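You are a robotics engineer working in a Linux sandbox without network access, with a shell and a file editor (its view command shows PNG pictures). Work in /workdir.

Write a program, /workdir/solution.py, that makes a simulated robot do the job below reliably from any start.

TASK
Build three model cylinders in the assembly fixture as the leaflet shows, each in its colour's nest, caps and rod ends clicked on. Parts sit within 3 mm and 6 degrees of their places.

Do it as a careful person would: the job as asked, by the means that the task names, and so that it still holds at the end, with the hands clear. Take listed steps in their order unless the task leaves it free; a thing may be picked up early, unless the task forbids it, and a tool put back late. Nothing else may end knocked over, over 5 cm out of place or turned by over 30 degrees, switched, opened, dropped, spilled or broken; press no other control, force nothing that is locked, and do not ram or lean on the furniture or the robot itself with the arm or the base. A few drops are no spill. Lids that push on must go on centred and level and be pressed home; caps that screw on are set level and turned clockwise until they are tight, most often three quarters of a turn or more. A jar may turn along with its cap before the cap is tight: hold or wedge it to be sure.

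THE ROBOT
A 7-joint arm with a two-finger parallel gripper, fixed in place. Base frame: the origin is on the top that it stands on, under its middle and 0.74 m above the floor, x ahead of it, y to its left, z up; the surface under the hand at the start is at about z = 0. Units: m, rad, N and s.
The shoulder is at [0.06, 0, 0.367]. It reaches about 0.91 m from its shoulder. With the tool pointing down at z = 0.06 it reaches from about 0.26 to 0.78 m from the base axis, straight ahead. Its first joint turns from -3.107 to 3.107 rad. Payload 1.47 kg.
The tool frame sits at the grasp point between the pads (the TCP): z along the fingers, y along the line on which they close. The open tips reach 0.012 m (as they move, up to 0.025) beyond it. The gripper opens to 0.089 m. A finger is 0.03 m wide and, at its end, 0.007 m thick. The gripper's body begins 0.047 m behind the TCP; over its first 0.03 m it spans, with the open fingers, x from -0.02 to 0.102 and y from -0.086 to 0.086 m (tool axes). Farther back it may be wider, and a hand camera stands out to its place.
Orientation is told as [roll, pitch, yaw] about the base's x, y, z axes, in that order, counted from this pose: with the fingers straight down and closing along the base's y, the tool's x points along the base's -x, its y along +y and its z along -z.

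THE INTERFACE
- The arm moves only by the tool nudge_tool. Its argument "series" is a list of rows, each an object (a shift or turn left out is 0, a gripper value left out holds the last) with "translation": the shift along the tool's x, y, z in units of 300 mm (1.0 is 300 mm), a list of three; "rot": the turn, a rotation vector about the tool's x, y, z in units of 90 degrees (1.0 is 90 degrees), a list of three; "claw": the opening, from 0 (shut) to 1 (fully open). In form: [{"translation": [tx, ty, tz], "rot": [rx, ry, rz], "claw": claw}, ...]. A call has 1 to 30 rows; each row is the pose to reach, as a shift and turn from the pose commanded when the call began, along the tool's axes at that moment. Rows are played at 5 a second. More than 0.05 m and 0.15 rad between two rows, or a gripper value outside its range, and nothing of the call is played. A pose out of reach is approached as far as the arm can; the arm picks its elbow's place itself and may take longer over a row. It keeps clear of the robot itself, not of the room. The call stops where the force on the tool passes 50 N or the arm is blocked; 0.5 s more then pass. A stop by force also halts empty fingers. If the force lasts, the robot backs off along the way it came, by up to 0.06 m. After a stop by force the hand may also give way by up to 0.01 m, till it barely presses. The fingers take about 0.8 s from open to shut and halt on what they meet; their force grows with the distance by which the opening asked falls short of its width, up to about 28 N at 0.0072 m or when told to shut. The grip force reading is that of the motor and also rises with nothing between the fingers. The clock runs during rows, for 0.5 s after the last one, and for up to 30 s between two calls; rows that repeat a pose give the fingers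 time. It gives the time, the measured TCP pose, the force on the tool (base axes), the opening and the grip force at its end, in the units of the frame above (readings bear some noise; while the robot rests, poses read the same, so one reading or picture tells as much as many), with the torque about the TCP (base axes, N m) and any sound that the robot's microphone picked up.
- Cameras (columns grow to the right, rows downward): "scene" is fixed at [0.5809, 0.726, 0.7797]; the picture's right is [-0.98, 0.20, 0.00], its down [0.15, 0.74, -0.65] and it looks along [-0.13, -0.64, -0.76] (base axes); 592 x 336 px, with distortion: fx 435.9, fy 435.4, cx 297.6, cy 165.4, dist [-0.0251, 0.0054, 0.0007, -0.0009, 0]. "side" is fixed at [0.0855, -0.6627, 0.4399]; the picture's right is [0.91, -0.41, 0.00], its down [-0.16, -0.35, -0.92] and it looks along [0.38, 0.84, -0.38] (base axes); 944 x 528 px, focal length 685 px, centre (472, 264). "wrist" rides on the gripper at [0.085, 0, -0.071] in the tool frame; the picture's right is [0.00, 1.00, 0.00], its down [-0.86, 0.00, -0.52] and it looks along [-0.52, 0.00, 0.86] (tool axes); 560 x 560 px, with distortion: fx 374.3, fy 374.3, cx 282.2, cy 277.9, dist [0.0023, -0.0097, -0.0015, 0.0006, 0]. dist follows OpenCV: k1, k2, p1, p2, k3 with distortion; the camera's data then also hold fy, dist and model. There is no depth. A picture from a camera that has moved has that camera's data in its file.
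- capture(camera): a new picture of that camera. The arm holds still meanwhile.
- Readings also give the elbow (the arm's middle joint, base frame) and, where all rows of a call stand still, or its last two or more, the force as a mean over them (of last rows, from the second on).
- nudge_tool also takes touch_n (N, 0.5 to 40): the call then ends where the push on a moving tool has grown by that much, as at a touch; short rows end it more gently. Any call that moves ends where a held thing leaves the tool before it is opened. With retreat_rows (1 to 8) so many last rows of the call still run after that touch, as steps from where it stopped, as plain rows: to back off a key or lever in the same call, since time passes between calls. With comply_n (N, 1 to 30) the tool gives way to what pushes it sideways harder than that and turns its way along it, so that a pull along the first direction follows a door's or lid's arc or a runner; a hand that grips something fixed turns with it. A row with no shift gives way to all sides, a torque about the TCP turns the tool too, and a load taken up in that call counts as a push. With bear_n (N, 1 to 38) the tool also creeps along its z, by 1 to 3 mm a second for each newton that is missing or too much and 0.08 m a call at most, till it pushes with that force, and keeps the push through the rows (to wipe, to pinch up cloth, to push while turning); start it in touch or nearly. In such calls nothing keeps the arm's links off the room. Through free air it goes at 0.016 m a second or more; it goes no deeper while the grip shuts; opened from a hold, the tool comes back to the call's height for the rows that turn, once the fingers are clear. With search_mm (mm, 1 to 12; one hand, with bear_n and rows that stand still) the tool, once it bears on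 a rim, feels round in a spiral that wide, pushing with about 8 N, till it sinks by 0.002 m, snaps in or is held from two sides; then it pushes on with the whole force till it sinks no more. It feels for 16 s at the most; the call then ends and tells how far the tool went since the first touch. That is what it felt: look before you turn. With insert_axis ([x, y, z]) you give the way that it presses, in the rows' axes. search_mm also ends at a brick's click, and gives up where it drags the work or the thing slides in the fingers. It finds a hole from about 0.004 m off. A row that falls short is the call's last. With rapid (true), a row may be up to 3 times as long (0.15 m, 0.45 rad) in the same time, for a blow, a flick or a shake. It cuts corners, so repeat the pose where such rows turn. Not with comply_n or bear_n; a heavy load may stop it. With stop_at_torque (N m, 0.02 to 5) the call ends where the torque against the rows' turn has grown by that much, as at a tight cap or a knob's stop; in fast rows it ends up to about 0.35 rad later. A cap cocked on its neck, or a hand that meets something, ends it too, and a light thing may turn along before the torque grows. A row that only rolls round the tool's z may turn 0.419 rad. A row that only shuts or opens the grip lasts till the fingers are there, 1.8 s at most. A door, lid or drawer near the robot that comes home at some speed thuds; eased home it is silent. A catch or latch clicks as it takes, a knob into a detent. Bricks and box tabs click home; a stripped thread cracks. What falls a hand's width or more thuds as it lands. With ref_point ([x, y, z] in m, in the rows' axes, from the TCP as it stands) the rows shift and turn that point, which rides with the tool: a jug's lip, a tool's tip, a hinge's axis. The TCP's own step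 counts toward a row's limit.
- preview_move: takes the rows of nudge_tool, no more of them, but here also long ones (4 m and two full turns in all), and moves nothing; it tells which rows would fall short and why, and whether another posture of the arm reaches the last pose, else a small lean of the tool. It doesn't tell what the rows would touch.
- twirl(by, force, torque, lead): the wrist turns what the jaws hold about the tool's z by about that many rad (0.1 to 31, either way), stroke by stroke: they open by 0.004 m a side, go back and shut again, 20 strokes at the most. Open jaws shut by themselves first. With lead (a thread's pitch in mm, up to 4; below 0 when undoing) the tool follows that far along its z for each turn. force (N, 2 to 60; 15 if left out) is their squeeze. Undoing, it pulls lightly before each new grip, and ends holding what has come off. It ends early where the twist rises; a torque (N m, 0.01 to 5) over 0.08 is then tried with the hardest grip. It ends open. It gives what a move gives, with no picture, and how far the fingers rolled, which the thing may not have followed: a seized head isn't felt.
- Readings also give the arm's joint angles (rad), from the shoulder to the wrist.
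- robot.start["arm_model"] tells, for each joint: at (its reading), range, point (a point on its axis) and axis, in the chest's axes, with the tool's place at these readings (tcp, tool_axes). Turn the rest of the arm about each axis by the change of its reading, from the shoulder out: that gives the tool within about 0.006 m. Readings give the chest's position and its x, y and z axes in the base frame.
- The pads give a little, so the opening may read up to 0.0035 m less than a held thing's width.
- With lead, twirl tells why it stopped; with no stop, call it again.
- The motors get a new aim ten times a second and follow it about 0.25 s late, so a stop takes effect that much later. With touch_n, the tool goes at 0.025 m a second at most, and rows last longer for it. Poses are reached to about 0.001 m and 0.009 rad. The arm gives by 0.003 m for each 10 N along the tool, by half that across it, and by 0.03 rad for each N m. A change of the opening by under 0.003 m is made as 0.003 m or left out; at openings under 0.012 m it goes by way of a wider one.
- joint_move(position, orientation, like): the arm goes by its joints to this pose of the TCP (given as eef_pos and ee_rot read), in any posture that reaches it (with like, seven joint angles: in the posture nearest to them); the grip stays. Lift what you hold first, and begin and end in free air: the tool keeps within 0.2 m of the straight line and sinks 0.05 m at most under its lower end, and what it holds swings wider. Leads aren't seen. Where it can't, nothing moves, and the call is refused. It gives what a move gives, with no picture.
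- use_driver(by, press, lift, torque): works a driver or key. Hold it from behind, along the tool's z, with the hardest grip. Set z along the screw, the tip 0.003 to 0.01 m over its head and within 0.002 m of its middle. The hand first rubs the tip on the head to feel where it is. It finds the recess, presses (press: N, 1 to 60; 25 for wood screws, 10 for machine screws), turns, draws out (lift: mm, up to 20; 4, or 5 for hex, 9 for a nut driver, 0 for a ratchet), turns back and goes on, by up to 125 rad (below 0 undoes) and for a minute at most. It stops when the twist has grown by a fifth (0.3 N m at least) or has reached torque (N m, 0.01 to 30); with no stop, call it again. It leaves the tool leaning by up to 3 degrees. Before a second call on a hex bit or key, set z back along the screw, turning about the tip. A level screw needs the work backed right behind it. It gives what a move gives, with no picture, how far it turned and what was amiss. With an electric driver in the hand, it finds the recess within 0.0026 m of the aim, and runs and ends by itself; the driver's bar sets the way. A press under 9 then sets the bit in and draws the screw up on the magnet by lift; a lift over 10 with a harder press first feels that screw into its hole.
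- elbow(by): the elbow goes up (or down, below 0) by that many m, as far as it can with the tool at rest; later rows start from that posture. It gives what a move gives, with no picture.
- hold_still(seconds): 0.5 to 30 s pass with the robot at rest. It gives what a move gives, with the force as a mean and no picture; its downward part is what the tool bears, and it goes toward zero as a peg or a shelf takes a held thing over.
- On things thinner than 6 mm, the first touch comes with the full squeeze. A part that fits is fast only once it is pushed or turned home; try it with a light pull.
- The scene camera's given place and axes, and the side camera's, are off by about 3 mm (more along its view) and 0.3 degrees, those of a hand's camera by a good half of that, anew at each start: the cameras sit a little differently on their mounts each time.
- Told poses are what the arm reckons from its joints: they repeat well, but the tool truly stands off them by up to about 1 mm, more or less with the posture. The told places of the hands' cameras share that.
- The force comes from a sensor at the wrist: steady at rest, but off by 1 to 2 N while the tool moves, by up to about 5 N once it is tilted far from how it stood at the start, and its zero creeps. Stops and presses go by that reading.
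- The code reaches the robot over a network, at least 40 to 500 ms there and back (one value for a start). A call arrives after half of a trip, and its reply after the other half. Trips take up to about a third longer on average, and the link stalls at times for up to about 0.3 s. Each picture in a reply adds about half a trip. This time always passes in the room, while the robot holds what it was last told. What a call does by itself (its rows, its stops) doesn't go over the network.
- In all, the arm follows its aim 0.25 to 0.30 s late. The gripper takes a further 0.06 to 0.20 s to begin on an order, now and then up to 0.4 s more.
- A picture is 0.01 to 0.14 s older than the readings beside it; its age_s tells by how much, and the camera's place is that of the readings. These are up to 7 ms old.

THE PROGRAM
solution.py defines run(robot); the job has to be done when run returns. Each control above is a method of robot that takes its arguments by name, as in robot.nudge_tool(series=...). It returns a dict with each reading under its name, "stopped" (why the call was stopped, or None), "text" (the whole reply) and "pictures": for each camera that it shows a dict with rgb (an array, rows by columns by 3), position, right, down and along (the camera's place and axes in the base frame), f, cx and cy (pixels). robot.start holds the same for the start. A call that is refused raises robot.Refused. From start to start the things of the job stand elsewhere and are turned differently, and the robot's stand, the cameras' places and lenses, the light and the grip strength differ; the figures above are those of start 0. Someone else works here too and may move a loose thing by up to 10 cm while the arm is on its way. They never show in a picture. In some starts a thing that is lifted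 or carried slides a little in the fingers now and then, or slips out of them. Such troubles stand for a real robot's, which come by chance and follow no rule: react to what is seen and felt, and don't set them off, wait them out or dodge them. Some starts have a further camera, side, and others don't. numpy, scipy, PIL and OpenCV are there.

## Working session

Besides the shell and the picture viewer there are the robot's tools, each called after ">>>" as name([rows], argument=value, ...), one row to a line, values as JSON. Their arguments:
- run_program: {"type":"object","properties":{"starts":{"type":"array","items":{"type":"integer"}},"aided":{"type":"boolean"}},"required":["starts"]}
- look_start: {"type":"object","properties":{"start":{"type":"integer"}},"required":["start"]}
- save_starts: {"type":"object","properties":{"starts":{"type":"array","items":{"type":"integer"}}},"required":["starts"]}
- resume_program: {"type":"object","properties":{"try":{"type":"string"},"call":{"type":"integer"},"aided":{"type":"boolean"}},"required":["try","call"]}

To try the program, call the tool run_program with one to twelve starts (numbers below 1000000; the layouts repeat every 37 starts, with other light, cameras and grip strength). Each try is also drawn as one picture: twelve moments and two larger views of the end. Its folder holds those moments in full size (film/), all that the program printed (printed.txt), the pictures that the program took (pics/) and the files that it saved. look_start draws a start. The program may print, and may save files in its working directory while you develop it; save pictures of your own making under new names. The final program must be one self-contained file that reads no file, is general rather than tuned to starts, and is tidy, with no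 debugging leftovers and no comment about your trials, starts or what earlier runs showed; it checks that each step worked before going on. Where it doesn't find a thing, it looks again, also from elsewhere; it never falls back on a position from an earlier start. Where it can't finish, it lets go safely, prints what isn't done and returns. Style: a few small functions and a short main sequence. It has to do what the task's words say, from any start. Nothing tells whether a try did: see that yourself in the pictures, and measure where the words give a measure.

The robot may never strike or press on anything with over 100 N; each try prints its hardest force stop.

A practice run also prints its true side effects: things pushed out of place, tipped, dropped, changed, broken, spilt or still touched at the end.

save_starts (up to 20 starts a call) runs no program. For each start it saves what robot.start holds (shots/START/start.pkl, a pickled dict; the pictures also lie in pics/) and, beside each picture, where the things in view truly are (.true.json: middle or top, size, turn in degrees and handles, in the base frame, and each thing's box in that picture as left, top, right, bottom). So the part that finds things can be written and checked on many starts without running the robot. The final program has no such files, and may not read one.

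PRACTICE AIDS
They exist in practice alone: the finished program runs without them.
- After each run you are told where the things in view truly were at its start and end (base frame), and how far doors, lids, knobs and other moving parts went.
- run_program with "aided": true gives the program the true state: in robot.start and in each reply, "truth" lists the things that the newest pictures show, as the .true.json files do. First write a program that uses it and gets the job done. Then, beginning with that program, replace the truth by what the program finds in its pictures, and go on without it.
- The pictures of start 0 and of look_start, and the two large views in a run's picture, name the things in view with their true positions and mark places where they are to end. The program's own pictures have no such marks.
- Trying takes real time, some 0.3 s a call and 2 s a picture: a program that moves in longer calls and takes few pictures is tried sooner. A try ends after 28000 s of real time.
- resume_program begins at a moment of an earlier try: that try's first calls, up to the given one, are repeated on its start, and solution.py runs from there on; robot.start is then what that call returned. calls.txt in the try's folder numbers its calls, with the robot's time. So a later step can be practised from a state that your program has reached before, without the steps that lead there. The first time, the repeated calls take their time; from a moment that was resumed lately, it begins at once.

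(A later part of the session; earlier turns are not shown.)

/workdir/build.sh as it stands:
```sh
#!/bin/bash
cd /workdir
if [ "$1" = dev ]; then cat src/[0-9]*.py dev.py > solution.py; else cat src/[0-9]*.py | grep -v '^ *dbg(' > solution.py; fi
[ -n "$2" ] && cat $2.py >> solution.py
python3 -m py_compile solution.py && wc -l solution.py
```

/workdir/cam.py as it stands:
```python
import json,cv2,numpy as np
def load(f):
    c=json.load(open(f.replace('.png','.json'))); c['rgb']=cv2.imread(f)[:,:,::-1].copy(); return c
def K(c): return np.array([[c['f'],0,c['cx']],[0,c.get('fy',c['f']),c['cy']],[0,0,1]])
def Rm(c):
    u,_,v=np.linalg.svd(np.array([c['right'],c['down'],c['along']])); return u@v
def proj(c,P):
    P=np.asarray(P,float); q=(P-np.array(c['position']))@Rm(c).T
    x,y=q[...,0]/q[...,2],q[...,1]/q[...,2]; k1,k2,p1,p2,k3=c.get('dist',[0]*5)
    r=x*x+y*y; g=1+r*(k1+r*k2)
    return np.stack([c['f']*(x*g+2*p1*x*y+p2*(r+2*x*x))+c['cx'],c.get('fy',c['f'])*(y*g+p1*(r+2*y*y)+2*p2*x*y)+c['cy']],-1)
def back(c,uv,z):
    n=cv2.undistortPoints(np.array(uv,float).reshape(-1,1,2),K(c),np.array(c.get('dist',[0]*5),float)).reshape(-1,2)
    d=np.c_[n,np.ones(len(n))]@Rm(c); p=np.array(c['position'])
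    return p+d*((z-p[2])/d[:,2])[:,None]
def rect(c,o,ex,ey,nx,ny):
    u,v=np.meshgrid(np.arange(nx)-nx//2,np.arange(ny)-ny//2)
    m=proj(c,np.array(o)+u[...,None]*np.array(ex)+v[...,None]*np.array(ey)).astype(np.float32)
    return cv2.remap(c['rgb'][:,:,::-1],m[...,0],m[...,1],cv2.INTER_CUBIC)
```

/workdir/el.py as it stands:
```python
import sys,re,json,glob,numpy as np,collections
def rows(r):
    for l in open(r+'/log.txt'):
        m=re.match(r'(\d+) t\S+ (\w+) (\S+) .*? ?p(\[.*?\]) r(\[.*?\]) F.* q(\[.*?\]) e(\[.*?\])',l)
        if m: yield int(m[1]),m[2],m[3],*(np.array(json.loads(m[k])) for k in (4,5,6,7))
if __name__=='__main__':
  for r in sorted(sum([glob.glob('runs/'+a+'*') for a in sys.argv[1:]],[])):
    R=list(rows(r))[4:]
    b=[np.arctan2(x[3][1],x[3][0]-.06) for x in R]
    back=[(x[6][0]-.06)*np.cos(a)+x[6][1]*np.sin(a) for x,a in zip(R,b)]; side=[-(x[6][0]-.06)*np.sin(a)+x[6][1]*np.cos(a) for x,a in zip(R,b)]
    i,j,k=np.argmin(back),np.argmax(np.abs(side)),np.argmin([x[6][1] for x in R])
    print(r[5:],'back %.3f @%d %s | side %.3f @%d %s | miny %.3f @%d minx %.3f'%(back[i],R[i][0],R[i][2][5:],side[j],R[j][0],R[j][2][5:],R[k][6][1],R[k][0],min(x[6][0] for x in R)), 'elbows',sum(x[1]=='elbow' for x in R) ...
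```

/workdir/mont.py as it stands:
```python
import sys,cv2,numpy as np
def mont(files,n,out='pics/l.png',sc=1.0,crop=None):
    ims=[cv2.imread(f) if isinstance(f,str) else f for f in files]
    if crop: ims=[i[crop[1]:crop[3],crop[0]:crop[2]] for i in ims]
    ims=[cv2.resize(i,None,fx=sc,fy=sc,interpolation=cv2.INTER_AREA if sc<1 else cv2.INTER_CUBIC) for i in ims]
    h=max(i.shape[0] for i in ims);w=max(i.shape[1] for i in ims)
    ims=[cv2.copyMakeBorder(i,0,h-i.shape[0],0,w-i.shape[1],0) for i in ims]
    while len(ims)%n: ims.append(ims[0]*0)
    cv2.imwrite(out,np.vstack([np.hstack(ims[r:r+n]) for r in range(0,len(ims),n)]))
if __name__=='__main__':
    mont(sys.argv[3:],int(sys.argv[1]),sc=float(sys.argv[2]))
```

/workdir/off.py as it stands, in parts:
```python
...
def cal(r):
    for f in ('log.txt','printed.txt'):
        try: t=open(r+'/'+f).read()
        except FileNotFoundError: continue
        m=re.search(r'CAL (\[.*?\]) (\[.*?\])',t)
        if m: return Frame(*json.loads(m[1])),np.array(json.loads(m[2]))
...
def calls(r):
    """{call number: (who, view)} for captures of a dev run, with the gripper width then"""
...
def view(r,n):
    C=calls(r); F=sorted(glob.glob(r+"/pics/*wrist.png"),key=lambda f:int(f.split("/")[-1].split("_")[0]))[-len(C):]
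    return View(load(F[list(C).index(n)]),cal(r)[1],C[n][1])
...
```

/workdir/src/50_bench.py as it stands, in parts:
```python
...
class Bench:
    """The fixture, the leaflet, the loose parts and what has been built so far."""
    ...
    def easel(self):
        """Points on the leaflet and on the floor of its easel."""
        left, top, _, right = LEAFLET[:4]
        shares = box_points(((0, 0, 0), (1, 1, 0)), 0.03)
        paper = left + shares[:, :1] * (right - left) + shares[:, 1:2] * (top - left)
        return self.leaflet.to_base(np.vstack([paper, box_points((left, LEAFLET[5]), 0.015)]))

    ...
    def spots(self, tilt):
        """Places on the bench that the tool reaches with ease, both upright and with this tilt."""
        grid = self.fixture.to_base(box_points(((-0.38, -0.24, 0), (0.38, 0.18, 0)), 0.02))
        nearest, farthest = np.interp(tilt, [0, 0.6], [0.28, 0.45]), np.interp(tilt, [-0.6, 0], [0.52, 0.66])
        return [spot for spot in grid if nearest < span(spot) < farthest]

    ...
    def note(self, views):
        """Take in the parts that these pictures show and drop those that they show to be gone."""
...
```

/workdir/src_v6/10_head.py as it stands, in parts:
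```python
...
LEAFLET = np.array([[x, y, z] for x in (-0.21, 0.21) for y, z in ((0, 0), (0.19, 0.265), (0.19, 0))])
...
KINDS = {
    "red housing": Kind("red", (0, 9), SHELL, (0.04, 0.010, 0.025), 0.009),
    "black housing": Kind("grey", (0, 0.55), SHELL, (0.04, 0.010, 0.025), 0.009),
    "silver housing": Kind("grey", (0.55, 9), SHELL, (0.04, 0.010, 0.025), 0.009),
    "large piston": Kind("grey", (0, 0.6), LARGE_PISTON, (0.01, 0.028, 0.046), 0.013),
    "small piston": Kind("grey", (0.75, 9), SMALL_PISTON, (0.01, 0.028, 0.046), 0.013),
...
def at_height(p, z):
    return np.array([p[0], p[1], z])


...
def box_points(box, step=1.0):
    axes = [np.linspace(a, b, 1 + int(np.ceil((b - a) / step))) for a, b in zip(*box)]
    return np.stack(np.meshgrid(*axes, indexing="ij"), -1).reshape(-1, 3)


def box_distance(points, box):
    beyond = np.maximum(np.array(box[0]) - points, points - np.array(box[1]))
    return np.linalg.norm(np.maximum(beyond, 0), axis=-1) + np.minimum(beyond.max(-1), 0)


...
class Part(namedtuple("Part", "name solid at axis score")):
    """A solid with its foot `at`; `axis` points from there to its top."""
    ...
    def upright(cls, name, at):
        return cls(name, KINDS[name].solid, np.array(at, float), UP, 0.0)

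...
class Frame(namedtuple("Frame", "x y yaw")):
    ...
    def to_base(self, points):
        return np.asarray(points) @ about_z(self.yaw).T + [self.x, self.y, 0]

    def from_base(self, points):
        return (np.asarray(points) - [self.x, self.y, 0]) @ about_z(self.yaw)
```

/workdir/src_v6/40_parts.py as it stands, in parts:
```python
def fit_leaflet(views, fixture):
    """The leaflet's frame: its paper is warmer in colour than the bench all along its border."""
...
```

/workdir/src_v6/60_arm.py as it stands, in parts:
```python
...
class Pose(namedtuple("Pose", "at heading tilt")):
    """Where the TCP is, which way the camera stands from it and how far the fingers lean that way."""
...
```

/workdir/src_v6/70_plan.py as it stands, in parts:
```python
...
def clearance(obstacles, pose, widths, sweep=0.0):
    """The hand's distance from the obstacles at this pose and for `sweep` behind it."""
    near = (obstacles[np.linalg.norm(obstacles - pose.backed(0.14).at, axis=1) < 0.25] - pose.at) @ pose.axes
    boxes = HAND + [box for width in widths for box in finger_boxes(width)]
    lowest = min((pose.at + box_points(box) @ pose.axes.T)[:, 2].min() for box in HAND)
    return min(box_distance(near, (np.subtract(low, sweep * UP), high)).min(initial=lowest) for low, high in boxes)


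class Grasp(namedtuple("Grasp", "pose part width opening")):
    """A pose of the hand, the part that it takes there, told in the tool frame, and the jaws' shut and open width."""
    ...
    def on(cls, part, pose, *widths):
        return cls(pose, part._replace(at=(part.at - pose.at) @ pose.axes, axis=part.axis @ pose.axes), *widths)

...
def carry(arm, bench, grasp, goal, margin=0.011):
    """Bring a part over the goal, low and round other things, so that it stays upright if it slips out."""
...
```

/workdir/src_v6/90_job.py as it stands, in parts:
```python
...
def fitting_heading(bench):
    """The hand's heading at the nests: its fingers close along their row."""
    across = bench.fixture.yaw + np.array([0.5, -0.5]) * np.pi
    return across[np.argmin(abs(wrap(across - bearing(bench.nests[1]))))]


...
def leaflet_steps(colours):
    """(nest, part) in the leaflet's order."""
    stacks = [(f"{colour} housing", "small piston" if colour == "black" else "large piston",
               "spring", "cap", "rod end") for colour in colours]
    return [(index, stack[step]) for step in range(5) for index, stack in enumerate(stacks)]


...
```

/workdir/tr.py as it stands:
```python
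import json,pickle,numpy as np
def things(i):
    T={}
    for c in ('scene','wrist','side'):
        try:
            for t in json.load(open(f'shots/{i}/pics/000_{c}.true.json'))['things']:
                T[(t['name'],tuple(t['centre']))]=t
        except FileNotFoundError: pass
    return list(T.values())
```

>>> run_program(starts=[59,57,60,61,62], aided=true)

```text
start 59: the program ran to its end; ended at 839 s after 434 calls; force stops 0; side effects: none; picture: runs/044_start59/film.png
truly, at the start (base frame, m): red housing middle [0.348, 0.082, 0.013], turned -56.0 degrees; large piston middle [0.811, 0.311, 0.024], turned 52.0 degrees; short spring middle [0.406, 0.207, 0.006], turned 107.0 degrees; black housing middle [0.734, 0.305, 0.013], turned 29.0 degrees; small piston middle [0.648, 0.129, 0.024], turned 141.0 degrees; short spring middle [0.67, 0.179, 0.006], turned 146.0 degrees; silver housing middle [0.542, 0.061, 0.013], turned -58.0 degrees; large piston middle [0.358, 0.233, 0.024], turned -69.0 degrees; short spring middle [0.646, 0.318, 0.006], turned -26.0 degrees; blue cap middle [0.249, 0.139, 0.006], turned -52.0 degrees; rod end middle [0.395, -0.071, 0.009], turned 102.0 degrees; blue cap middle [0.466, 0.235, 0.006], turned 128.0 degrees; rod end middle [0.28, -0.086, 0.009], turned 23.0 degrees; blue cap middle [0.31, -0.147, 0.006], turned 18.0 degrees; rod end middle [0.498, -0.003, 0.009], turned 143.0 degrees; leaflet middle [0.729, -0.022, 0.133], turned -135.0 degrees
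truly, at the end (base frame, m): red housing middle [0.564, 0.178, 0.022], turned -115.0 degrees; large piston middle [0.564, 0.178, 0.037], turned -13.0 degrees; short spring middle [0.512, 0.125, 0.025], turned 46.0 degrees; black housing middle [0.511, 0.125, 0.022], turned -39.0 degrees; small piston middle [0.512, 0.125, 0.037], turned 81.0 degrees; short spring middle [0.564, 0.178, 0.025], turned 92.0 degrees; silver housing middle [0.458, 0.072, 0.022], turned -67.0 degrees; large piston middle [0.458, 0.072, 0.037], turned -30.0 degrees; short spring middle [0.457, 0.071, 0.025], turned -103.0 degrees; blue cap middle [0.511, 0.125, 0.037], turned -136.0 degrees; rod end middle [0.458, 0.072, 0.061], turned 72.0 degrees; blue cap middle [0.458, 0.072, 0.037], turned 52.0 degrees; rod end middle [0.564, 0.178, 0.061], turned 0.0 degrees; blue cap middle [0.564, 0.178, 0.037], turned 5.0 degrees; rod end middle [0.512, 0.125, 0.061], turned 97.0 degrees; leaflet middle [0.731, -0.028, 0.133], turned -135.0 degrees
All three cylinders are built.

start 57: the program ran to its end; ended at 710 s after 343 calls; force stops 0; side effects: none; picture: runs/044_start57/film.png
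truly, at the start (base frame, m): red housing middle [0.463, -0.095, 0.013], turned -178.0 degrees; large piston middle [0.805, -0.13, 0.024], turned -115.0 degrees; short spring middle [0.353, -0.311, 0.006], turned -22.0 degrees; black housing middle [0.64, -0.193, 0.013], turned 81.0 degrees; small piston middle [0.712, -0.306, 0.024], turned 115.0 degrees; short spring middle [0.37, -0.192, 0.006], turned 127.0 degrees; silver housing middle [0.597, -0.372, 0.013], turned -28.0 degrees; large piston middle [0.598, -0.028, 0.024], turned -67.0 degrees; short spring middle [0.656, -0.125, 0.006], turned -118.0 degrees; blue cap middle [0.54, -0.135, 0.006], turned -63.0 degrees; rod end middle [0.42, -0.331, 0.009], turned 23.0 degrees; blue cap middle [0.426, -0.161, 0.006], turned 116.0 degrees; rod end middle [0.362, -0.385, 0.009], turned -17.0 degrees; blue cap middle [0.183, -0.257, 0.006], turned 128.0 degrees; rod end middle [0.314, -0.362, 0.009], turned 52.0 degrees; leaflet middle [0.414, -0.558, 0.133], turned 179.0 degrees
truly, at the end (base frame, m): red housing middle [0.575, -0.273, 0.022], turned 108.0 degrees; large piston middle [0.425, -0.273, 0.037], turned 164.0 degrees; short spring middle [0.424, -0.273, 0.025], turned -86.0 degrees; black housing middle [0.5, -0.273, 0.022], turned -13.0 degrees; small piston middle [0.5, -0.273, 0.037], turned 50.0 degrees; short spring middle [0.499, -0.272, 0.025], turned 65.0 degrees; silver housing middle [0.425, -0.273, 0.022], turned -80.0 degrees; large piston middle [0.575, -0.273, 0.037], turned -155.0 degrees; short spring middle [0.574, -0.272, 0.025], turned 159.0 degrees; blue cap middle [0.5, -0.273, 0.037], turned -138.0 degrees; rod end middle [0.575, -0.273, 0.061], turned 16.0 degrees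; blue cap middle [0.425, -0.273, 0.037], turned 48.0 degrees; rod end middle [0.425, -0.273, 0.062], turned -55.0 degrees; blue cap middle [0.575, -0.273, 0.037], turned 102.0 degrees; rod end middle [0.5, -0.273, 0.062], turned 14.0 degrees; leaflet middle [0.414, -0.558, 0.133], turned 179.0 degrees
All three cylinders are built.

start 60: the program ran to its end; ended at 782 s after 410 calls; force stops 0; side effects: none; picture: runs/044_start60/film.png
truly, at the start (base frame, m): red housing middle [0.336, 0.267, 0.013], turned 78.0 degrees; large piston middle [0.681, 0.492, 0.024], turned -8.0 degrees; short spring middle [0.523, 0.136, 0.006], turned -24.0 degrees; black housing middle [0.666, 0.386, 0.013], turned -178.0 degrees; small piston middle [0.541, 0.364, 0.024], turned 171.0 degrees; short spring middle [0.338, 0.101, 0.006], turned 169.0 degrees; silver housing middle [0.605, 0.523, 0.013], turned 35.0 degrees; large piston middle [0.466, 0.309, 0.024], turned 152.0 degrees; short spring middle [0.619, 0.092, 0.006], turned 121.0 degrees; blue cap middle [0.211, 0.254, 0.006], turned 60.0 degrees; rod end middle [0.364, 0.033, 0.009], turned -161.0 degrees; blue cap middle [0.277, -0.12, 0.006], turned -165.0 degrees; rod end middle [0.426, 0.003, 0.009], turned 20.0 degrees; blue cap middle [0.5, 0.022, 0.006], turned 146.0 degrees; rod end middle [0.231, 0.025, 0.009], turned 147.0 degrees; leaflet middle [0.697, -0.027, 0.133], turned -138.0 degrees
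truly, at the end (base frame, m): red housing middle [0.529, 0.213, 0.022], turned -12.0 degrees; large piston middle [0.529, 0.213, 0.037], turned -90.0 degrees; short spring middle [0.528, 0.213, 0.025], turned -19.0 degrees; black housing middle [0.476, 0.161, 0.022], turned 102.0 degrees; small piston middle [0.476, 0.161, 0.037], turned 87.0 degrees; short spring middle [0.423, 0.107, 0.025], turned 96.0 degrees; silver housing middle [0.423, 0.107, 0.022], turned -58.0 degrees; large piston middle [0.423, 0.108, 0.037], turned 71.0 degrees; short spring middle [0.477, 0.16, 0.025], turned 63.0 degrees; blue cap middle [0.423, 0.107, 0.037], turned -45.0 degrees; rod end middle [0.423, 0.108, 0.061], turned 130.0 degrees; blue cap middle [0.529, 0.213, 0.037], turned -179.0 degrees; rod end middle [0.476, 0.161, 0.061], turned -25.0 degrees; blue cap middle [0.476, 0.161, 0.037], turned 100.0 degrees; rod end middle [0.529, 0.213, 0.062], turned 98.0 degrees; leaflet middle [0.697, -0.027, 0.133], turned -138.0 degrees
All three cylinders are built.

start 61: the program ran to its end; ended at 778 s after 380 calls; force stops 0; side effects: none; picture: runs/044_start61/film.png
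truly, at the start (base frame, m): red housing middle [0.608, 0.238, 0.013], turned -61.0 degrees; large piston middle [0.667, 0.363, 0.024], turned -16.0 degrees; short spring middle [0.507, 0.038, 0.006], turned -128.0 degrees; black housing middle [0.699, 0.096, 0.013], turned 134.0 degrees; small piston middle [0.602, 0.327, 0.024], turned 19.0 degrees; short spring middle [0.563, 0.27, 0.006], turned -177.0 degrees; silver housing middle [0.616, 0.121, 0.013], turned 130.0 degrees; large piston middle [0.428, 0.386, 0.024], turned 97.0 degrees; short spring middle [0.311, -0.092, 0.006], turned -141.0 degrees; blue cap middle [0.368, 0.271, 0.006], turned -2.0 degrees; rod end middle [0.395, 0.114, 0.009], turned -125.0 degrees; blue cap middle [0.272, 0.036, 0.006], turned 99.0 degrees; rod end middle [0.385, 0.18, 0.009], turned -44.0 degrees; blue cap middle [0.487, -0.037, 0.006], turned -115.0 degrees; rod end middle [0.181, 0.116, 0.009], turned 160.0 degrees
truly, at the end (base frame, m): red housing middle [0.528, 0.143, 0.022], turned -130.0 degrees; large piston middle [0.528, 0.143, 0.037], turned -90.0 degrees; short spring middle [0.527, 0.141, 0.025], turned -121.0 degrees; black housing middle [0.476, 0.09, 0.022], turned 82.0 degrees; small piston middle [0.476, 0.09, 0.037], turned -55.0 degrees; short spring middle [0.423, 0.036, 0.025], turned 118.0 degrees; silver housing middle [0.422, 0.037, 0.022], turned 80.0 degrees; large piston middle [0.422, 0.037, 0.037], turned 22.0 degrees; short spring middle [0.477, 0.089, 0.025], turned -157.0 degrees; blue cap middle [0.476, 0.09, 0.037], turned -92.0 degrees; rod end middle [0.422, 0.037, 0.061], turned -132.0 degrees; blue cap middle [0.422, 0.037, 0.037], turned 55.0 degrees; rod end middle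 [0.476, 0.09, 0.061], turned -121.0 degrees; blue cap middle [0.529, 0.142, 0.038], turned -152.0 degrees; rod end middle [0.528, 0.143, 0.061], turned 97.0 degrees; leaflet middle [0.686, -0.133, 0.133], turned -136.0 degrees
All three cylinders are built.

start 62: the program ran to its end; ended at 625 s after 360 calls; force stops 0; side effects: none; picture: runs/044_start62/film.png
truly, at the start (base frame, m): red housing middle [0.701, -0.236, 0.013], turned -138.0 degrees; large piston middle [0.628, -0.234, 0.024], turned -89.0 degrees; short spring middle [0.313, -0.081, 0.006], turned -75.0 degrees; black housing middle [0.365, -0.36, 0.013], turned 85.0 degrees; small piston middle [0.392, -0.275, 0.024], turned -66.0 degrees; short spring middle [0.237, -0.157, 0.006], turned -50.0 degrees; silver housing middle [0.44, -0.151, 0.013], turned 60.0 degrees; large piston middle [0.492, -0.376, 0.024], turned -168.0 degrees; short spring middle [0.616, -0.331, 0.006], turned -126.0 degrees; blue cap middle [0.213, -0.385, 0.006], turned 128.0 degrees; rod end middle [0.061, -0.264, 0.009], turned 71.0 degrees; blue cap middle [-0.027, -0.255, 0.006], turned 122.0 degrees; rod end middle [0.157, -0.139, 0.009], turned 22.0 degrees; blue cap middle [0.161, -0.284, 0.006], turned 29.0 degrees; rod end middle [0.206, -0.197, 0.009], turned 155.0 degrees
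truly, at the end (base frame, m): red housing middle [0.474, -0.223, 0.022], turned 155.0 degrees; large piston middle [0.325, -0.223, 0.037], turned -155.0 degrees; short spring middle [0.324, -0.224, 0.025], turned -156.0 degrees; black housing middle [0.4, -0.223, 0.022], turned 47.0 degrees; small piston middle [0.4, -0.223, 0.037], turned -119.0 degrees; short spring middle [0.473, -0.223, 0.025], turned -78.0 degrees; silver housing middle [0.325, -0.223, 0.022], turned 60.0 degrees; large piston middle [0.475, -0.223, 0.037], turned 143.0 degrees; short spring middle [0.4, -0.223, 0.025], turned 166.0 degrees; blue cap middle [0.325, -0.223, 0.037], turned 91.0 degrees; rod end middle [0.325, -0.223, 0.062], turned 71.0 degrees; blue cap middle [0.4, -0.223, 0.037], turned 137.0 degrees; rod end middle [0.4, -0.223, 0.061], turned -45.0 degrees; blue cap middle [0.474, -0.223, 0.038], turned 7.0 degrees; rod end middle [0.475, -0.223, 0.061], turned 117.0 degrees; leaflet middle [0.415, -0.531, 0.133], turned -180.0 degrees
All three cylinders are built.
```

```bash
cd /workdir && grep -l "leant\|REFUSED\|CRASH" runs/044*/log.txt; python3 el.py 044; for s in 59 57 60 61 62; do echo == $s; python3 ev.py 044_start$s | cut -c1-170; done; cat > t52.py <<'E'
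import sys,json,glob
for r in sorted(sum([glob.glob('runs/'+a+'*') for a in sys.argv[1:]],[])):
    prev=None; n=0
    for l in open(r+'/log.txt'):
        if l.startswith('#T'):
            for nm,c,t in json.loads(l[3:]):
                if nm=='leaflet':
                    if prev and max(abs(a-b) for a,b in zip(c,prev))>0.0005: print(r,'between',pn,n,prev,c)
                    prev=c; pn=n
        elif l[0].isdigit(): n=int(l.split()[0])
E
python3 t52.py 044 042 037 032 033
```

```text
044_start57 back -0.075 @35 look_from<survey | side 0.079 @143 travel<look_round | miny -0.168 @322 minx 0.010 elbows 0
044_start59 back -0.075 @34 look_from<survey | side 0.083 @239 carry<insert | miny -0.061 @299 minx -0.016 elbows 0
044_start60 back -0.077 @33 look_from<survey | side 0.094 @341 carry<insert | miny -0.071 @254 minx -0.020 elbows 0
044_start61 back -0.076 @33 look_from<survey | side 0.075 @226 carry<insert | miny -0.054 @192 minx -0.025 elbows 0
044_start62 back -0.076 @36 look_from<survey | side 0.068 @312 carry<insert | miny -0.176 @231 minx -0.001 elbows 0
== 59
   61 rest tilt 0.25
   76 found [([0.668,0.2509,0.0125],0,0.52)] true [([0.668,0.252,0.013],0)] next []
   116 rest tilt 0.65
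   131 found [([0.6688,0.2505,0.0235],0,0.52)] true [([0.669,0.252,0.024],0)] next []
   175 seated False 0.3224
   177 seated False 0.1751
   186 found [([0.3925,0.1593,0.0112],106,0.35)] true [([0.393,0.161,0.011],105)] next [(99, 0.17)]
   186 (([0.3913,0.1541,0.0296]),(0.94),-0.3)-0.001ODD[0.2193,0.937,-0.2718][0.0105,0.0,0.016]1.54610.03280.0448
   186 (([0.3913,0.1541,0.0296]),(0.94),-0.3)-0.001ODD[0.2193,0.937,-0.2718][0.0105,0.0,0.016]1.54610.03280.0448
   192 (([0.3918,0.1544,0.0296]),(0.94),-0.3)-0.001ODD[0.2193,0.937,-0.2718][0.0105,0.0,0.016]1.54610.03280.0448
   195 rest tilt 1.05
   213 found [([0.5094,0.295,0.0235],0,0.53)] true [([0.509,0.296,0.024],0)] next [(0, 0.37)]
   229 seated True 0.5497
   231 seated True 0.5546
   265 found [([0.4453,0.1755,0.0052],0,0.37)] true [([0.445,0.177,0.006],0)] next []
== 57
   130 rest tilt 0.25
   145 found [([0.7001,-0.1536,0.0235],0,0.55)] true [([0.7,-0.153,0.024],0)] next []
== 60
   59 rest tilt 0.25
   76 found [([0.604,0.3717,0.0125],0,0.54)] true [([0.603,0.372,0.013],0)] next []
   101 rest tilt 0.25
   116 found [([0.5339,0.4435,0.0125],0,0.55)] true [([0.533,0.444,0.013],0)] next []
   141 rest tilt 0.45
   156 found [([0.59,0.3863,0.0235],0,0.53)] true [([0.59,0.387,0.024],0)] next []
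   170 seated True 0.5251
   202 seated True 0.543
   318 rest tilt -0.3
   332 found [([0.3491,-0.024,0.0075],0,0.52)] true [([0.349,-0.024,0.009],0)] next []
== 61
   87 found [([0.6167,0.1109,0.0125],0,0.62)] true [([0.618,0.112,0.013],0)] next []
   123 seated True 0.3749
   161 None-1.0
   171 found [([0.5056,0.0382,0.0052],0,0.49)] true [([0.507,0.038,0.006],0)] next []
   289 rest tilt -0.3
   303 found [([0.29,0.1603,0.0075],0,0.51)] true [([0.291,0.161,0.009],0)] next []
== 62
   102 seated True 0.475
   104 seated True 0.5179
   118 seated True 0.451
   288 rest tilt -0.45
   302 found [([0.2002,-0.2435,0.0075],0,0.48)] true [([0.2,-0.244,0.009],0)] next []
runs/032_start56 between 130 142 [0.682, -0.112, 0.133] [0.682, -0.113, 0.133]
runs/037_start91 between 147 165 [0.599, -0.066, 0.133] [0.599, -0.067, 0.133]
runs/044_start59 between 282 293 [0.729, -0.022, 0.133] [0.731, -0.028, 0.133]
```

```bash
cd /workdir && awk '/^27[6-9] /,/^296 /' runs/044_start59/log.txt | grep -v '^#T' | sed 's/ q\[[^]]*\]//' | cut -c1-250; echo; awk '/^159 /,/^186 /' runs/044_start61/log.txt | grep -v '^#T' | sed 's/ q\[[^]]*\]//' | cut -c1-220
```

```text
276 t550.0 nudge grip<let_go<insert  p[0.5112, 0.1242, 0.0614] r[-0.004, -0.004, 2.358] F[-0.1, -0.1, 0.3] w0.0281 g0.1 e[0.24, 0.065, 0.5951] 
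277 t551.6 nudge move<let_go<insert  p[0.511, 0.1239, 0.1147] r[-0.004, -0.004, 2.358] F[-0.1, 0.1, 0.0] w0.0281 g0.0 e[0.206, 0.054, 0.621] 
278 t552.9 nudge move<is_seated<build_in  p[0.5116, 0.124, 0.11] r[-0.004, -0.004, 2.358] F[0.0, 0.1, 0.4] w0.0502 g0.1 e[0.2091, 0.055, 0.619] 
279 capture #70 look<is_seated<build_in {'camera': 'wrist'} taken
## seated spring [-0.2495, 0.6614, 0.0] True 0.6669 False
## plan spring [0.6475, 0.316, 0.0] 0.5462 (array([0.6475, 0.316 , 0.027 ]), np.float64(0.03), 0) 0.005
280 t555.5 nudge move<travel<look_closely  p[0.6472, 0.316, 0.1017] r[0.001, 0.001, 2.661] F[-0.2, 0.0, 0.3] w0.0281 g0.0 e[0.2961, 0.132, 0.4908] 
281 capture #71 look<look_closely<pick {'camera': 'wrist'} taken
282 t558.4 nudge move<look_closely<pick  p[0.6479, 0.3156, 0.102] r[0.003, 0.002, -2.62] F[0.0, 0.1, 0.2] w0.0281 g0.1 e[0.3072, 0.1109, 0.4899] 
283 capture #72 look<look_closely<pick {'camera': 'wrist'} taken
## refit [0.6459, 0.3165, 0.0] 0.6151
## plan spring [0.6459, 0.3165, 0.0] 0.5783 (array([0.6459, 0.3165, 0.027 ]), np.float64(0.03), 0) 0.005
284 t564.5 nudge move<pick<bring {'touch_n': 6} p[0.6458, 0.3164, 0.0271] r[0.003, 0.002, -2.621] F[-0.2, -0.1, -0.2] w0.0281 g0.1 e[0.3199, 0.1191, 0.4489] 
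285 t565.7 nudge grip<pick<bring  p[0.6458, 0.3164, 0.0272] r[0.003, 0.002, -2.621] F[-0.2, -0.1, 0.1] w0.0167 g28.1 e[0.3199, 0.1191, 0.4489] 
286 t567.0 nudge move<rise<pick  p[0.6457, 0.3168, 0.0541] r[0.0, -0.002, -2.621] F[0.0, -0.1, 0.2] w0.0167 g28.4 e[0.316, 0.1159, 0.465] 
287 t570.8 nudge move<carry<insert  p[0.6712, 0.1124, 0.0734] r[0.0, -0.005, 2.623] F[-0.1, 0.2, -0.1] w0.0167 g28.5 e[0.31, 0.0561, 0.5181] 
288 t573.8 nudge move<carry<insert  p[0.6157, 0.0489, 0.0788] r[0.0, 0.005, 2.271] F[-0.3, -0.2, 0.3] w0.0167 g28.3 e[0.28, 0.0431, 0.562] 
289 t576.9 nudge move<carry<insert  p[0.4579, 0.071, 0.0978] r[0.0, 0.0, 2.349] F[-0.3, 0.2, 0.1] w0.0167 g28.2 e[0.186, 0.037, 0.6342] 
290 t580.5 nudge move<insert<bring {'touch_n': 5} p[0.4581, 0.0712, 0.0598] r[0.0, 0.0, 2.358] F[0.0, 0.6, -0.2] w0.0167 g27.8 e[0.2171, 0.0452, 0.616] 
## lowered spring -0.0012 [0.2624, -0.0411]
291 t581.6 nudge grip<let_go<insert  p[0.4581, 0.0712, 0.0598] r[0.0, 0.0, 2.358] F[0.0, 0.1, 0.2] w0.0281 g0.0 e[0.2171, 0.0452, 0.616] 
292 t583.3 nudge move<let_go<insert  p[0.458, 0.0712, 0.1156] r[0.0, 0.0, 2.358] F[0.1, 0.3, -0.1] w0.0281 g0.1 e[0.1709, 0.0319, 0.6409] 
293 t584.5 nudge move<is_seated<build_in  p[0.4576, 0.0715, 0.1097] r[0.0, 0.0, 2.358] F[0.0, 0.1, 0.1] w0.0502 g0.0 e[0.1759, 0.034, 0.6389] 
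294 capture #73 look<is_seated<build_in {'camera': 'wrist'} taken
## seated spring [0.1089, -0.4944, 0.0] True 0.7011 False
## plan cap [0.3097, -0.1478, 0.0] 0.9555 (array([ 0.3097, -0.1478,  0.0289]), np.float64(0.01), 0) 0.005
295 t587.6 nudge move<travel<look_closely  p[0.3095, -0.1478, 0.1038] r[-0.003, 0.002, 1.613] F[-0.3, -0.2, 0.1] w0.0528 g0.0 e[0.1, -0.0271, 0.661] 
296 capture #74 look<look_closely<pick {'camera': 'wrist'} taken

159 capture #41 look<is_seated<build_in {'camera': 'wrist'} taken
## seated large piston [-1.2251, 0.4657, 0.0] True 0.5666 False
160 t317.6 nudge move<is_seated<build_in  p[0.4206, 0.0367, 0.1095] r[-0.001, 0.002, -3.03] F[-0.2, 0.1, 0.4] w0.0496 g0.0 e[0.1521, 0.0131, 0.6499] 
161 capture #42 look<is_seated<build_in {'camera': 'wrist'} taken
## seated large piston [0.6849, -0.7812, 0.0] True 0.6463 False
## plan spring [0.5041, 0.0381, 0.0] 0.6421 None -1.0
162 t325.3 nudge move<travel<look_round  p[0.4588, 0.0517, 0.1303] r[-0.003, 0.005, -2.035] F[-0.4, -0.3, 0.4] w0.0887 g0.0 e[0.161, 0.012, 0.6469] 
163 t328.1 nudge move<travel<look_round  p[0.4915, 0.0655, 0.1201] r[0.0, 0.002, -1.157] F[-0.2, -0.4, 0.6] w0.0887 g0.1 e[0.193, 0.008, 0.633] 
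164 capture #43 look<look_round<sightings {'camera': 'wrist'} taken
165 t331.2 nudge move<travel<look_round  p[0.5132, 0.0529, 0.13] r[0.0, 0.0, -2.107] F[0.0, -0.2, 0.3] w0.0887 g0.0 e[0.1971, 0.0158, 0.6308] 
166 t334.1 nudge move<travel<look_round  p[0.5343, 0.0405, 0.1201] r[0.0, -0.002, -3.059] F[-0.1, -0.2, 0.7] w0.0887 g0.1 e[0.214, 0.0349, 0.6189] 
167 capture #44 look<look_round<sightings {'camera': 'wrist'} taken
168 t337.3 nudge move<travel<look_round  p[0.5149, 0.0249, 0.1305] r[-0.002, 0.002, 2.278] F[-0.1, -0.3, 0.5] w0.0887 g0.0 e[0.195, 0.0418, 0.629] 
169 t340.1 nudge move<travel<look_round  p[0.4969, 0.0084, 0.1193] r[-0.003, 0.002, 1.328] F[-0.1, -0.3, 0.5] w0.0887 g0.1 e[0.1911, 0.0529, 0.629] 
170 t341.7 joint by_joints<travel<look_round {'position': [0.4968639776141659, 0.008766384444228378, 0.11972], 'orientation': [-1.1102230246251565e-16, 0.0007997253771914181, 1.3275431424956512], 'like': [0.0200639295666
171 capture #45 look<look_round<sightings {'camera': 'wrist'} taken
## SEARCH spring [0.5041, 0.0381, 0.0]
## located [([0.5056, 0.0382, 0.0052], 0, 0.49), ([0.5056, 0.0382, 0.0052], 0, 0.49), ([0.5056, 0.0382, 0.0052], 0, 0.49), ([0.5056, 0.0382, 0.0052], 0, 0.49)]
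## sighting [0.5056, 0.0382, 0.0052] [0.0, 0.0, 1.0] 0.4884
## plan spring [0.5056, 0.0382, 0.0] 0.4884 (array([0.5096, 0.0352, 0.027 ]), np.float64(-0.74), 0) 0.0039
172 t351.4 nudge move<travel<look_closely  p[0.5026, 0.022, 0.13] r[0.0, 0.002, 2.405] F[-0.2, -0.4, 0.5] w0.0286 g0.0 e[0.19, -0.0051, 0.6351] 
173 t354.4 nudge move<travel<look_closely  p[0.5098, 0.035, 0.102] r[0.0, 0.0, -2.799] F[-0.2, -0.4, 0.5] w0.0286 g0.2 e[0.2159, -0.019, 0.6198] 
174 capture #46 look<look_closely<pick {'camera': 'wrist'} taken
175 t357.6 nudge move<look_closely<pick  p[0.5095, 0.0346, 0.1017] r[-0.002, -0.002, 2.484] F[-0.1, -0.6, 0.8] w0.0286 g0.0 e[0.2138, -0.001, 0.622] 
176 capture #47 look<look_closely<pick {'camera': 'wrist'} taken
## refit [0.5049, 0.0384, 0.0] 0.8616
## plan spring [0.5049, 0.0384, 0.0] 0.7412 (array([0.5084, 0.0348, 0.027 ]), np.float64(-0.87), 0) 0.0038
177 t364.3 nudge move<pick<bring {'touch_n': 6} p[0.5084, 0.0347, 0.0267] r[-0.002, -0.002, 2.354] F[0.0, 0.0, 0.4] w0.0286 g0.1 e[0.266, 0.0048, 0.582] 
178 t365.7 nudge grip<pick<bring  p[0.5083, 0.0348, 0.0267] r[-0.002, -0.002, 2.354] F[0.0, -0.1, 0.7] w0.0167 g28.3 e[0.266, 0.0048, 0.582] 
179 t367.1 nudge move<rise<pick  p[0.5085, 0.0351, 0.0541] r[-0.002, -0.002, 2.354] F[-0.4, -0.5, 0.2] w0.0167 g27.9 e[0.247, 0.004, 0.5979] 
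180 t369.8 nudge move<carry<insert  p[0.5716, 0.0627, 0.0533] r[0.003, 0.002, 2.195] F[-0.3, -0.4, 0.4] w0.0167 g28.0 e[0.2749, 0.023, 0.5711] 
181 t372.0 nudge move<carry<insert  p[0.5308, 0.1386, 0.0969] r[0.0, 0.002, 2.349] F[-0.1, -0.6, 0.6] w0.0167 g27.6 e[0.2351, 0.042, 0.6039] 
182 t375.8 nudge move<insert<bring {'touch_n': 5} p[0.5312, 0.1389, 0.0604] r[0.002, 0.002, 2.356] F[-0.2, -0.3, 0.5] w0.0167 g28.3 e[0.256, 0.0481, 0.5859] 
## lowered spring -0.0005 [0.1622, 0.5264]
183 t377.0 nudge grip<let_go<insert  p[0.5313, 0.139, 0.0605] r[0.0, 0.002, 2.356] F[0.0, -0.1, 0.7] w0.0279 g0.1 e[0.256, 0.0481, 0.5859] 
184 t378.8 nudge move<let_go<insert  p[0.5312, 0.1382, 0.1152] r[0.0, 0.002, 2.356] F[-0.4, -0.5, 0.1] w0.0279 g0.0 e[0.2241, 0.0399, 0.6119] 
185 t380.2 nudge move<is_seated<build_in  p[0.5277, 0.1417, 0.11] r[0.0, 0.002, 2.358] F[-0.1, -0.6, 0.4] w0.05 g0.1 e[0.2251, 0.0422, 0.6109] 
186 capture #48 look<is_seated<build_in {'camera': 'wrist'} taken
```

```bash
cd /workdir && cat > t53.py <<'E'
from off import *
R='runs/044_start59'; fr,mount=cal(R); C=calls(R); V=[view(R,k) for k in [k for k in C if 'survey' in C[k][0]][:8]]
B=Bench(fr); B.leaflet=fit_leaflet(V,fr); B.note(V)
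print('leaflet',fr.from_base([B.leaflet.x,B.leaflet.y,0]))
B.parts=[p for p in B.parts if p.name in('cap','rod end')]
cols=['red','black','silver']
for i,nm in leaflet_steps(cols)[:8]: B.built[i].append(Part.upright(nm,at_height(B.nests[i],KINDS[nm].seat)))
class A:
    at=np.array([0.6457,0.3168,0.0541]); width=0.0167; pose=Pose(at,0.52,0.0)
    def rise(s,z): return True
    def glide(s,*path,step):
        for p in path: print(p.at.round(3),round(p.heading,2),'v %.3f'%fr.from_base(p.at)[1],'clear %.3f'%clearance(B.easel(),p,[0.0167]))
        return True
g=Grasp.on(Part.upright('spring',[0.6459,0.3165,0]),Pose(np.array([0.6459,0.3165,0.027]),0.52,0.0),0.016,0.028)
carry(A(),B,g,Pose(np.array([0.4581,0.0712,0.06]),fitting_heading(B),0.0))
E
OMP_NUM_THREADS=1 python3 t53.py
```

```text
leaflet [-0.04525   0.162125  0.      ]
[0.648 0.298 0.054] 0.43 v -0.027 clear 0.101
[0.65  0.28  0.054] 0.33 v -0.012 clear 0.101
[0.653 0.261 0.054] 0.24 v 0.003 clear 0.101
[0.655 0.243 0.054] 0.14 v 0.018 clear 0.101
[0.657 0.224 0.054] 0.05 v 0.032 clear 0.092
[0.66  0.206 0.054] -0.05 v 0.047 clear 0.076
[0.662 0.187 0.054] -0.14 v 0.062 clear 0.061
[0.664 0.169 0.054] -0.24 v 0.077 clear 0.046
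[0.667 0.15  0.054] -0.33 v 0.091 clear 0.033
[0.669 0.132 0.054] -0.43 v 0.106 clear 0.020
[0.671 0.113 0.074] -0.52 v 0.121 clear 0.021
[0.674 0.095 0.094] -0.62 v 0.136 clear 0.021
[0.676 0.076 0.104] -0.71 v 0.150 clear 0.016
[0.678 0.058 0.124] -0.81 v 0.165 clear 0.017
[0.681 0.039 0.124] -0.9 v 0.180 clear 0.004
[0.662 0.042 0.124] -0.89 v 0.165 clear 0.016
[0.643 0.044 0.113] -0.88 v 0.150 clear 0.022
[0.625 0.047 0.094] -0.87 v 0.135 clear 0.023
[0.606 0.05  0.064] -0.86 v 0.120 clear 0.018
[0.588 0.052 0.054] -0.85 v 0.105 clear 0.024
[0.569 0.055 0.054] -0.84 v 0.090 clear 0.036
[0.551 0.058 0.054] -0.83 v 0.075 clear 0.049
[0.532 0.06  0.054] -0.83 v 0.060 clear 0.061
[0.514 0.063 0.072] -0.82 v 0.045 clear 0.084
[0.495 0.066 0.097] -0.81 v 0.030 clear 0.112
[0.477 0.069 0.097] -0.8 v 0.015 clear 0.144
[0.458 0.071 0.097] -0.79 v 0.000 clear 0.144
```

```bash
cd /workdir && python3 - <<'E'
p='src/50_bench.py'; s=open(p).read()
s=s.replace('''        """Places on the bench that the tool reaches with ease, both upright and with this tilt."""
        grid = self.fixture.to_base(box_points(((-0.38, -0.24, 0), (0.38, 0.18, 0)), 0.02))
''','''        """Places away from the leaflet that the tool reaches with ease, both upright and with this tilt."""
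        grid = self.fixture.to_base(box_points(((-0.38, -0.24, 0), (0.38, 0.18, 0)), 0.02))
        grid = grid[box_distance(self.leaflet.from_base(grid), LEAFLET[[0, 5]]) > 0.06]
''')
open(p,'w').write(s)
E
OMP_NUM_THREADS=1 python3 t53.py | awk '{print $NF}' | sort | head -3; cat t35.py | head -40; cat t45.py | head -40
```

```text
0.101
0.101
0.101
"""planner on random lying parts"""
from off import *
import time,sys
class A:
    pose=Pose(np.array([.45,.1,.13]),0.,0.); at=pose.at; width=.05
    def reaches(s,*p): return True
    def rise(s,z): return True
    def glide(s,*p,**k): s.path=between(s.pose,*p); return True
R='runs/030_start16'; fr,mount=cal(R); C=calls(R); V=[view(R,k) for k in [k for k in C if 'survey' in C[k][0]][:8]]
B=Bench(fr); B.leaflet=fit_leaflet(V,fr); B.note(V); rng=np.random.default_rng(0)
for name in ['large piston','small piston','spring','cap','rod end','red housing']*3:
    a=rng.uniform(0,6.28); el={'large piston':-.25,'small piston':-.16,'cap':-1.57}.get(name,0.)
    p=Part.upright(name,[0,0,0]).placed(fr.to_base([rng.uniform(-.15,.15),rng.choice([-.075,.065]),0]),flat(a)*np.cos(el)+UP*np.sin(el)); p=p._replace(at=p.at-UP*p.points[:,2].min())
    arm=A(); t=time.time(); g=plan_grasp(arm,B,p); t1=time.time()-t
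    if not g: print(name,'none',round(t1,1)); continue
    arm.pose=g.pose.raised(g.pose.at[2]+.027); arm.at=arm.pose.at; arm.width=g.width
    r=next(resting_poses(arm,B,g),None)
    if not r: print(name,"NO REST",g.upright_tilt,g.width,g.resting(np.array([.5,0,0]),0),clearance(np.zeros((0,3)),g.resting(np.array([.5,0,0]),0)[0],[g.opening]),len(B.spots(g.upright_tilt))); continue
    carry(arm,B,g,r,.02)
    print(name,'w',g.width,'open',round(g.opening,3),'tilt',g.pose.tilt,'turn %.2f upright %.2f'%(g.pose.turn,g.upright_tilt),'rest turn %.1f span %.2f z %.3f tilt %.2f'%(r.turn,span(r.at),r.at[2],r.tilt),'drop %.4f'%g.resting(r.at,0,r.tilt)[1],len(arm.path),round(t1,1),round(time.time()-t,1))
from off import *
import time
class A:
    pose=Pose(np.array([0.4,0,0.13]),0.0,0.0)
    def reaches(s,*p): return True
b=Bench(Frame(0.5,0.4,0.0)); b.leaflet=Frame(0.5,0.7,0)
for name in ('cap','red housing','rod end'):
    o=''; t=time.time()
    for x in (0.25,0.35,0.45,0.55,0.62,0.68,0.74,0.8):
        p=Part(name,FINE.get(name,KINDS[name].solid),np.zeros(3),-UP,0.5); p=p._replace(at=np.array([x,0.01,p.height]))
        g=plan_grasp(A(),b,p)
        o+=' | %.2f %.1f>%.2f'%(g.pose.tilt,g.pose.turn,g.resting(p.at,0)[0].tilt) if g else ' | --'
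    print(name,o,round((time.time()-t)/8,1))
```

```bash
cd /workdir && OMP_NUM_THREADS=1 python3 t35.py | tail -8; cp -r src src_v7 && ./build.sh && grep -c "dbg\|LOG\|truth\|open(" solution.py; awk 'length>120' solution.py
```

```text
rod end w 0.018 open 0.03 tilt 0 turn 2.69 upright 1.57 rest turn 0.0 span 0.57 z 0.027 tilt 1.05 drop 0.0153 37 0.5 1.3
red housing w 0.0396 open 0.052 tilt 0 turn -2.08 upright 1.57 rest turn 0.0 span 0.56 z 0.031 tilt 1.05 drop 0.0000 31 0.9 1.4
large piston w 0.01 open 0.022 tilt 0 turn -2.12 upright 1.82 rest turn 0.0 span 0.51 z 0.055 tilt 1.05 drop 0.0000 27 0.3 0.8
small piston w 0.0242 open 0.036 tilt 0 turn -2.20 upright 1.73 rest turn 0.3 span 0.46 z 0.027 tilt 1.05 drop 0.0071 33 0.3 1.0
spring w 0.016 open 0.028 tilt 0 turn 1.80 upright 1.57 rest turn 0.0 span 0.57 z 0.027 tilt 1.05 drop 0.0124 24 0.2 0.7
cap w 0.04 open 0.052 tilt -0.6 turn -1.01 upright 2.54 rest turn 0.3 span 0.46 z 0.026 tilt 1.05 drop 0.0043 31 0.3 1.2
rod end w 0.015 open 0.027 tilt 0 turn -1.14 upright 0.00 rest turn -1.1 span 0.60 z 0.026 tilt 0.00 drop 0.0000 4 0.9 1.0
red housing w 0.0396 open 0.052 tilt 0 turn 1.94 upright 1.57 rest turn 0.0 span 0.57 z 0.026 tilt 1.05 drop 0.0009 33 0.3 0.9
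1335 solution.py
0
```

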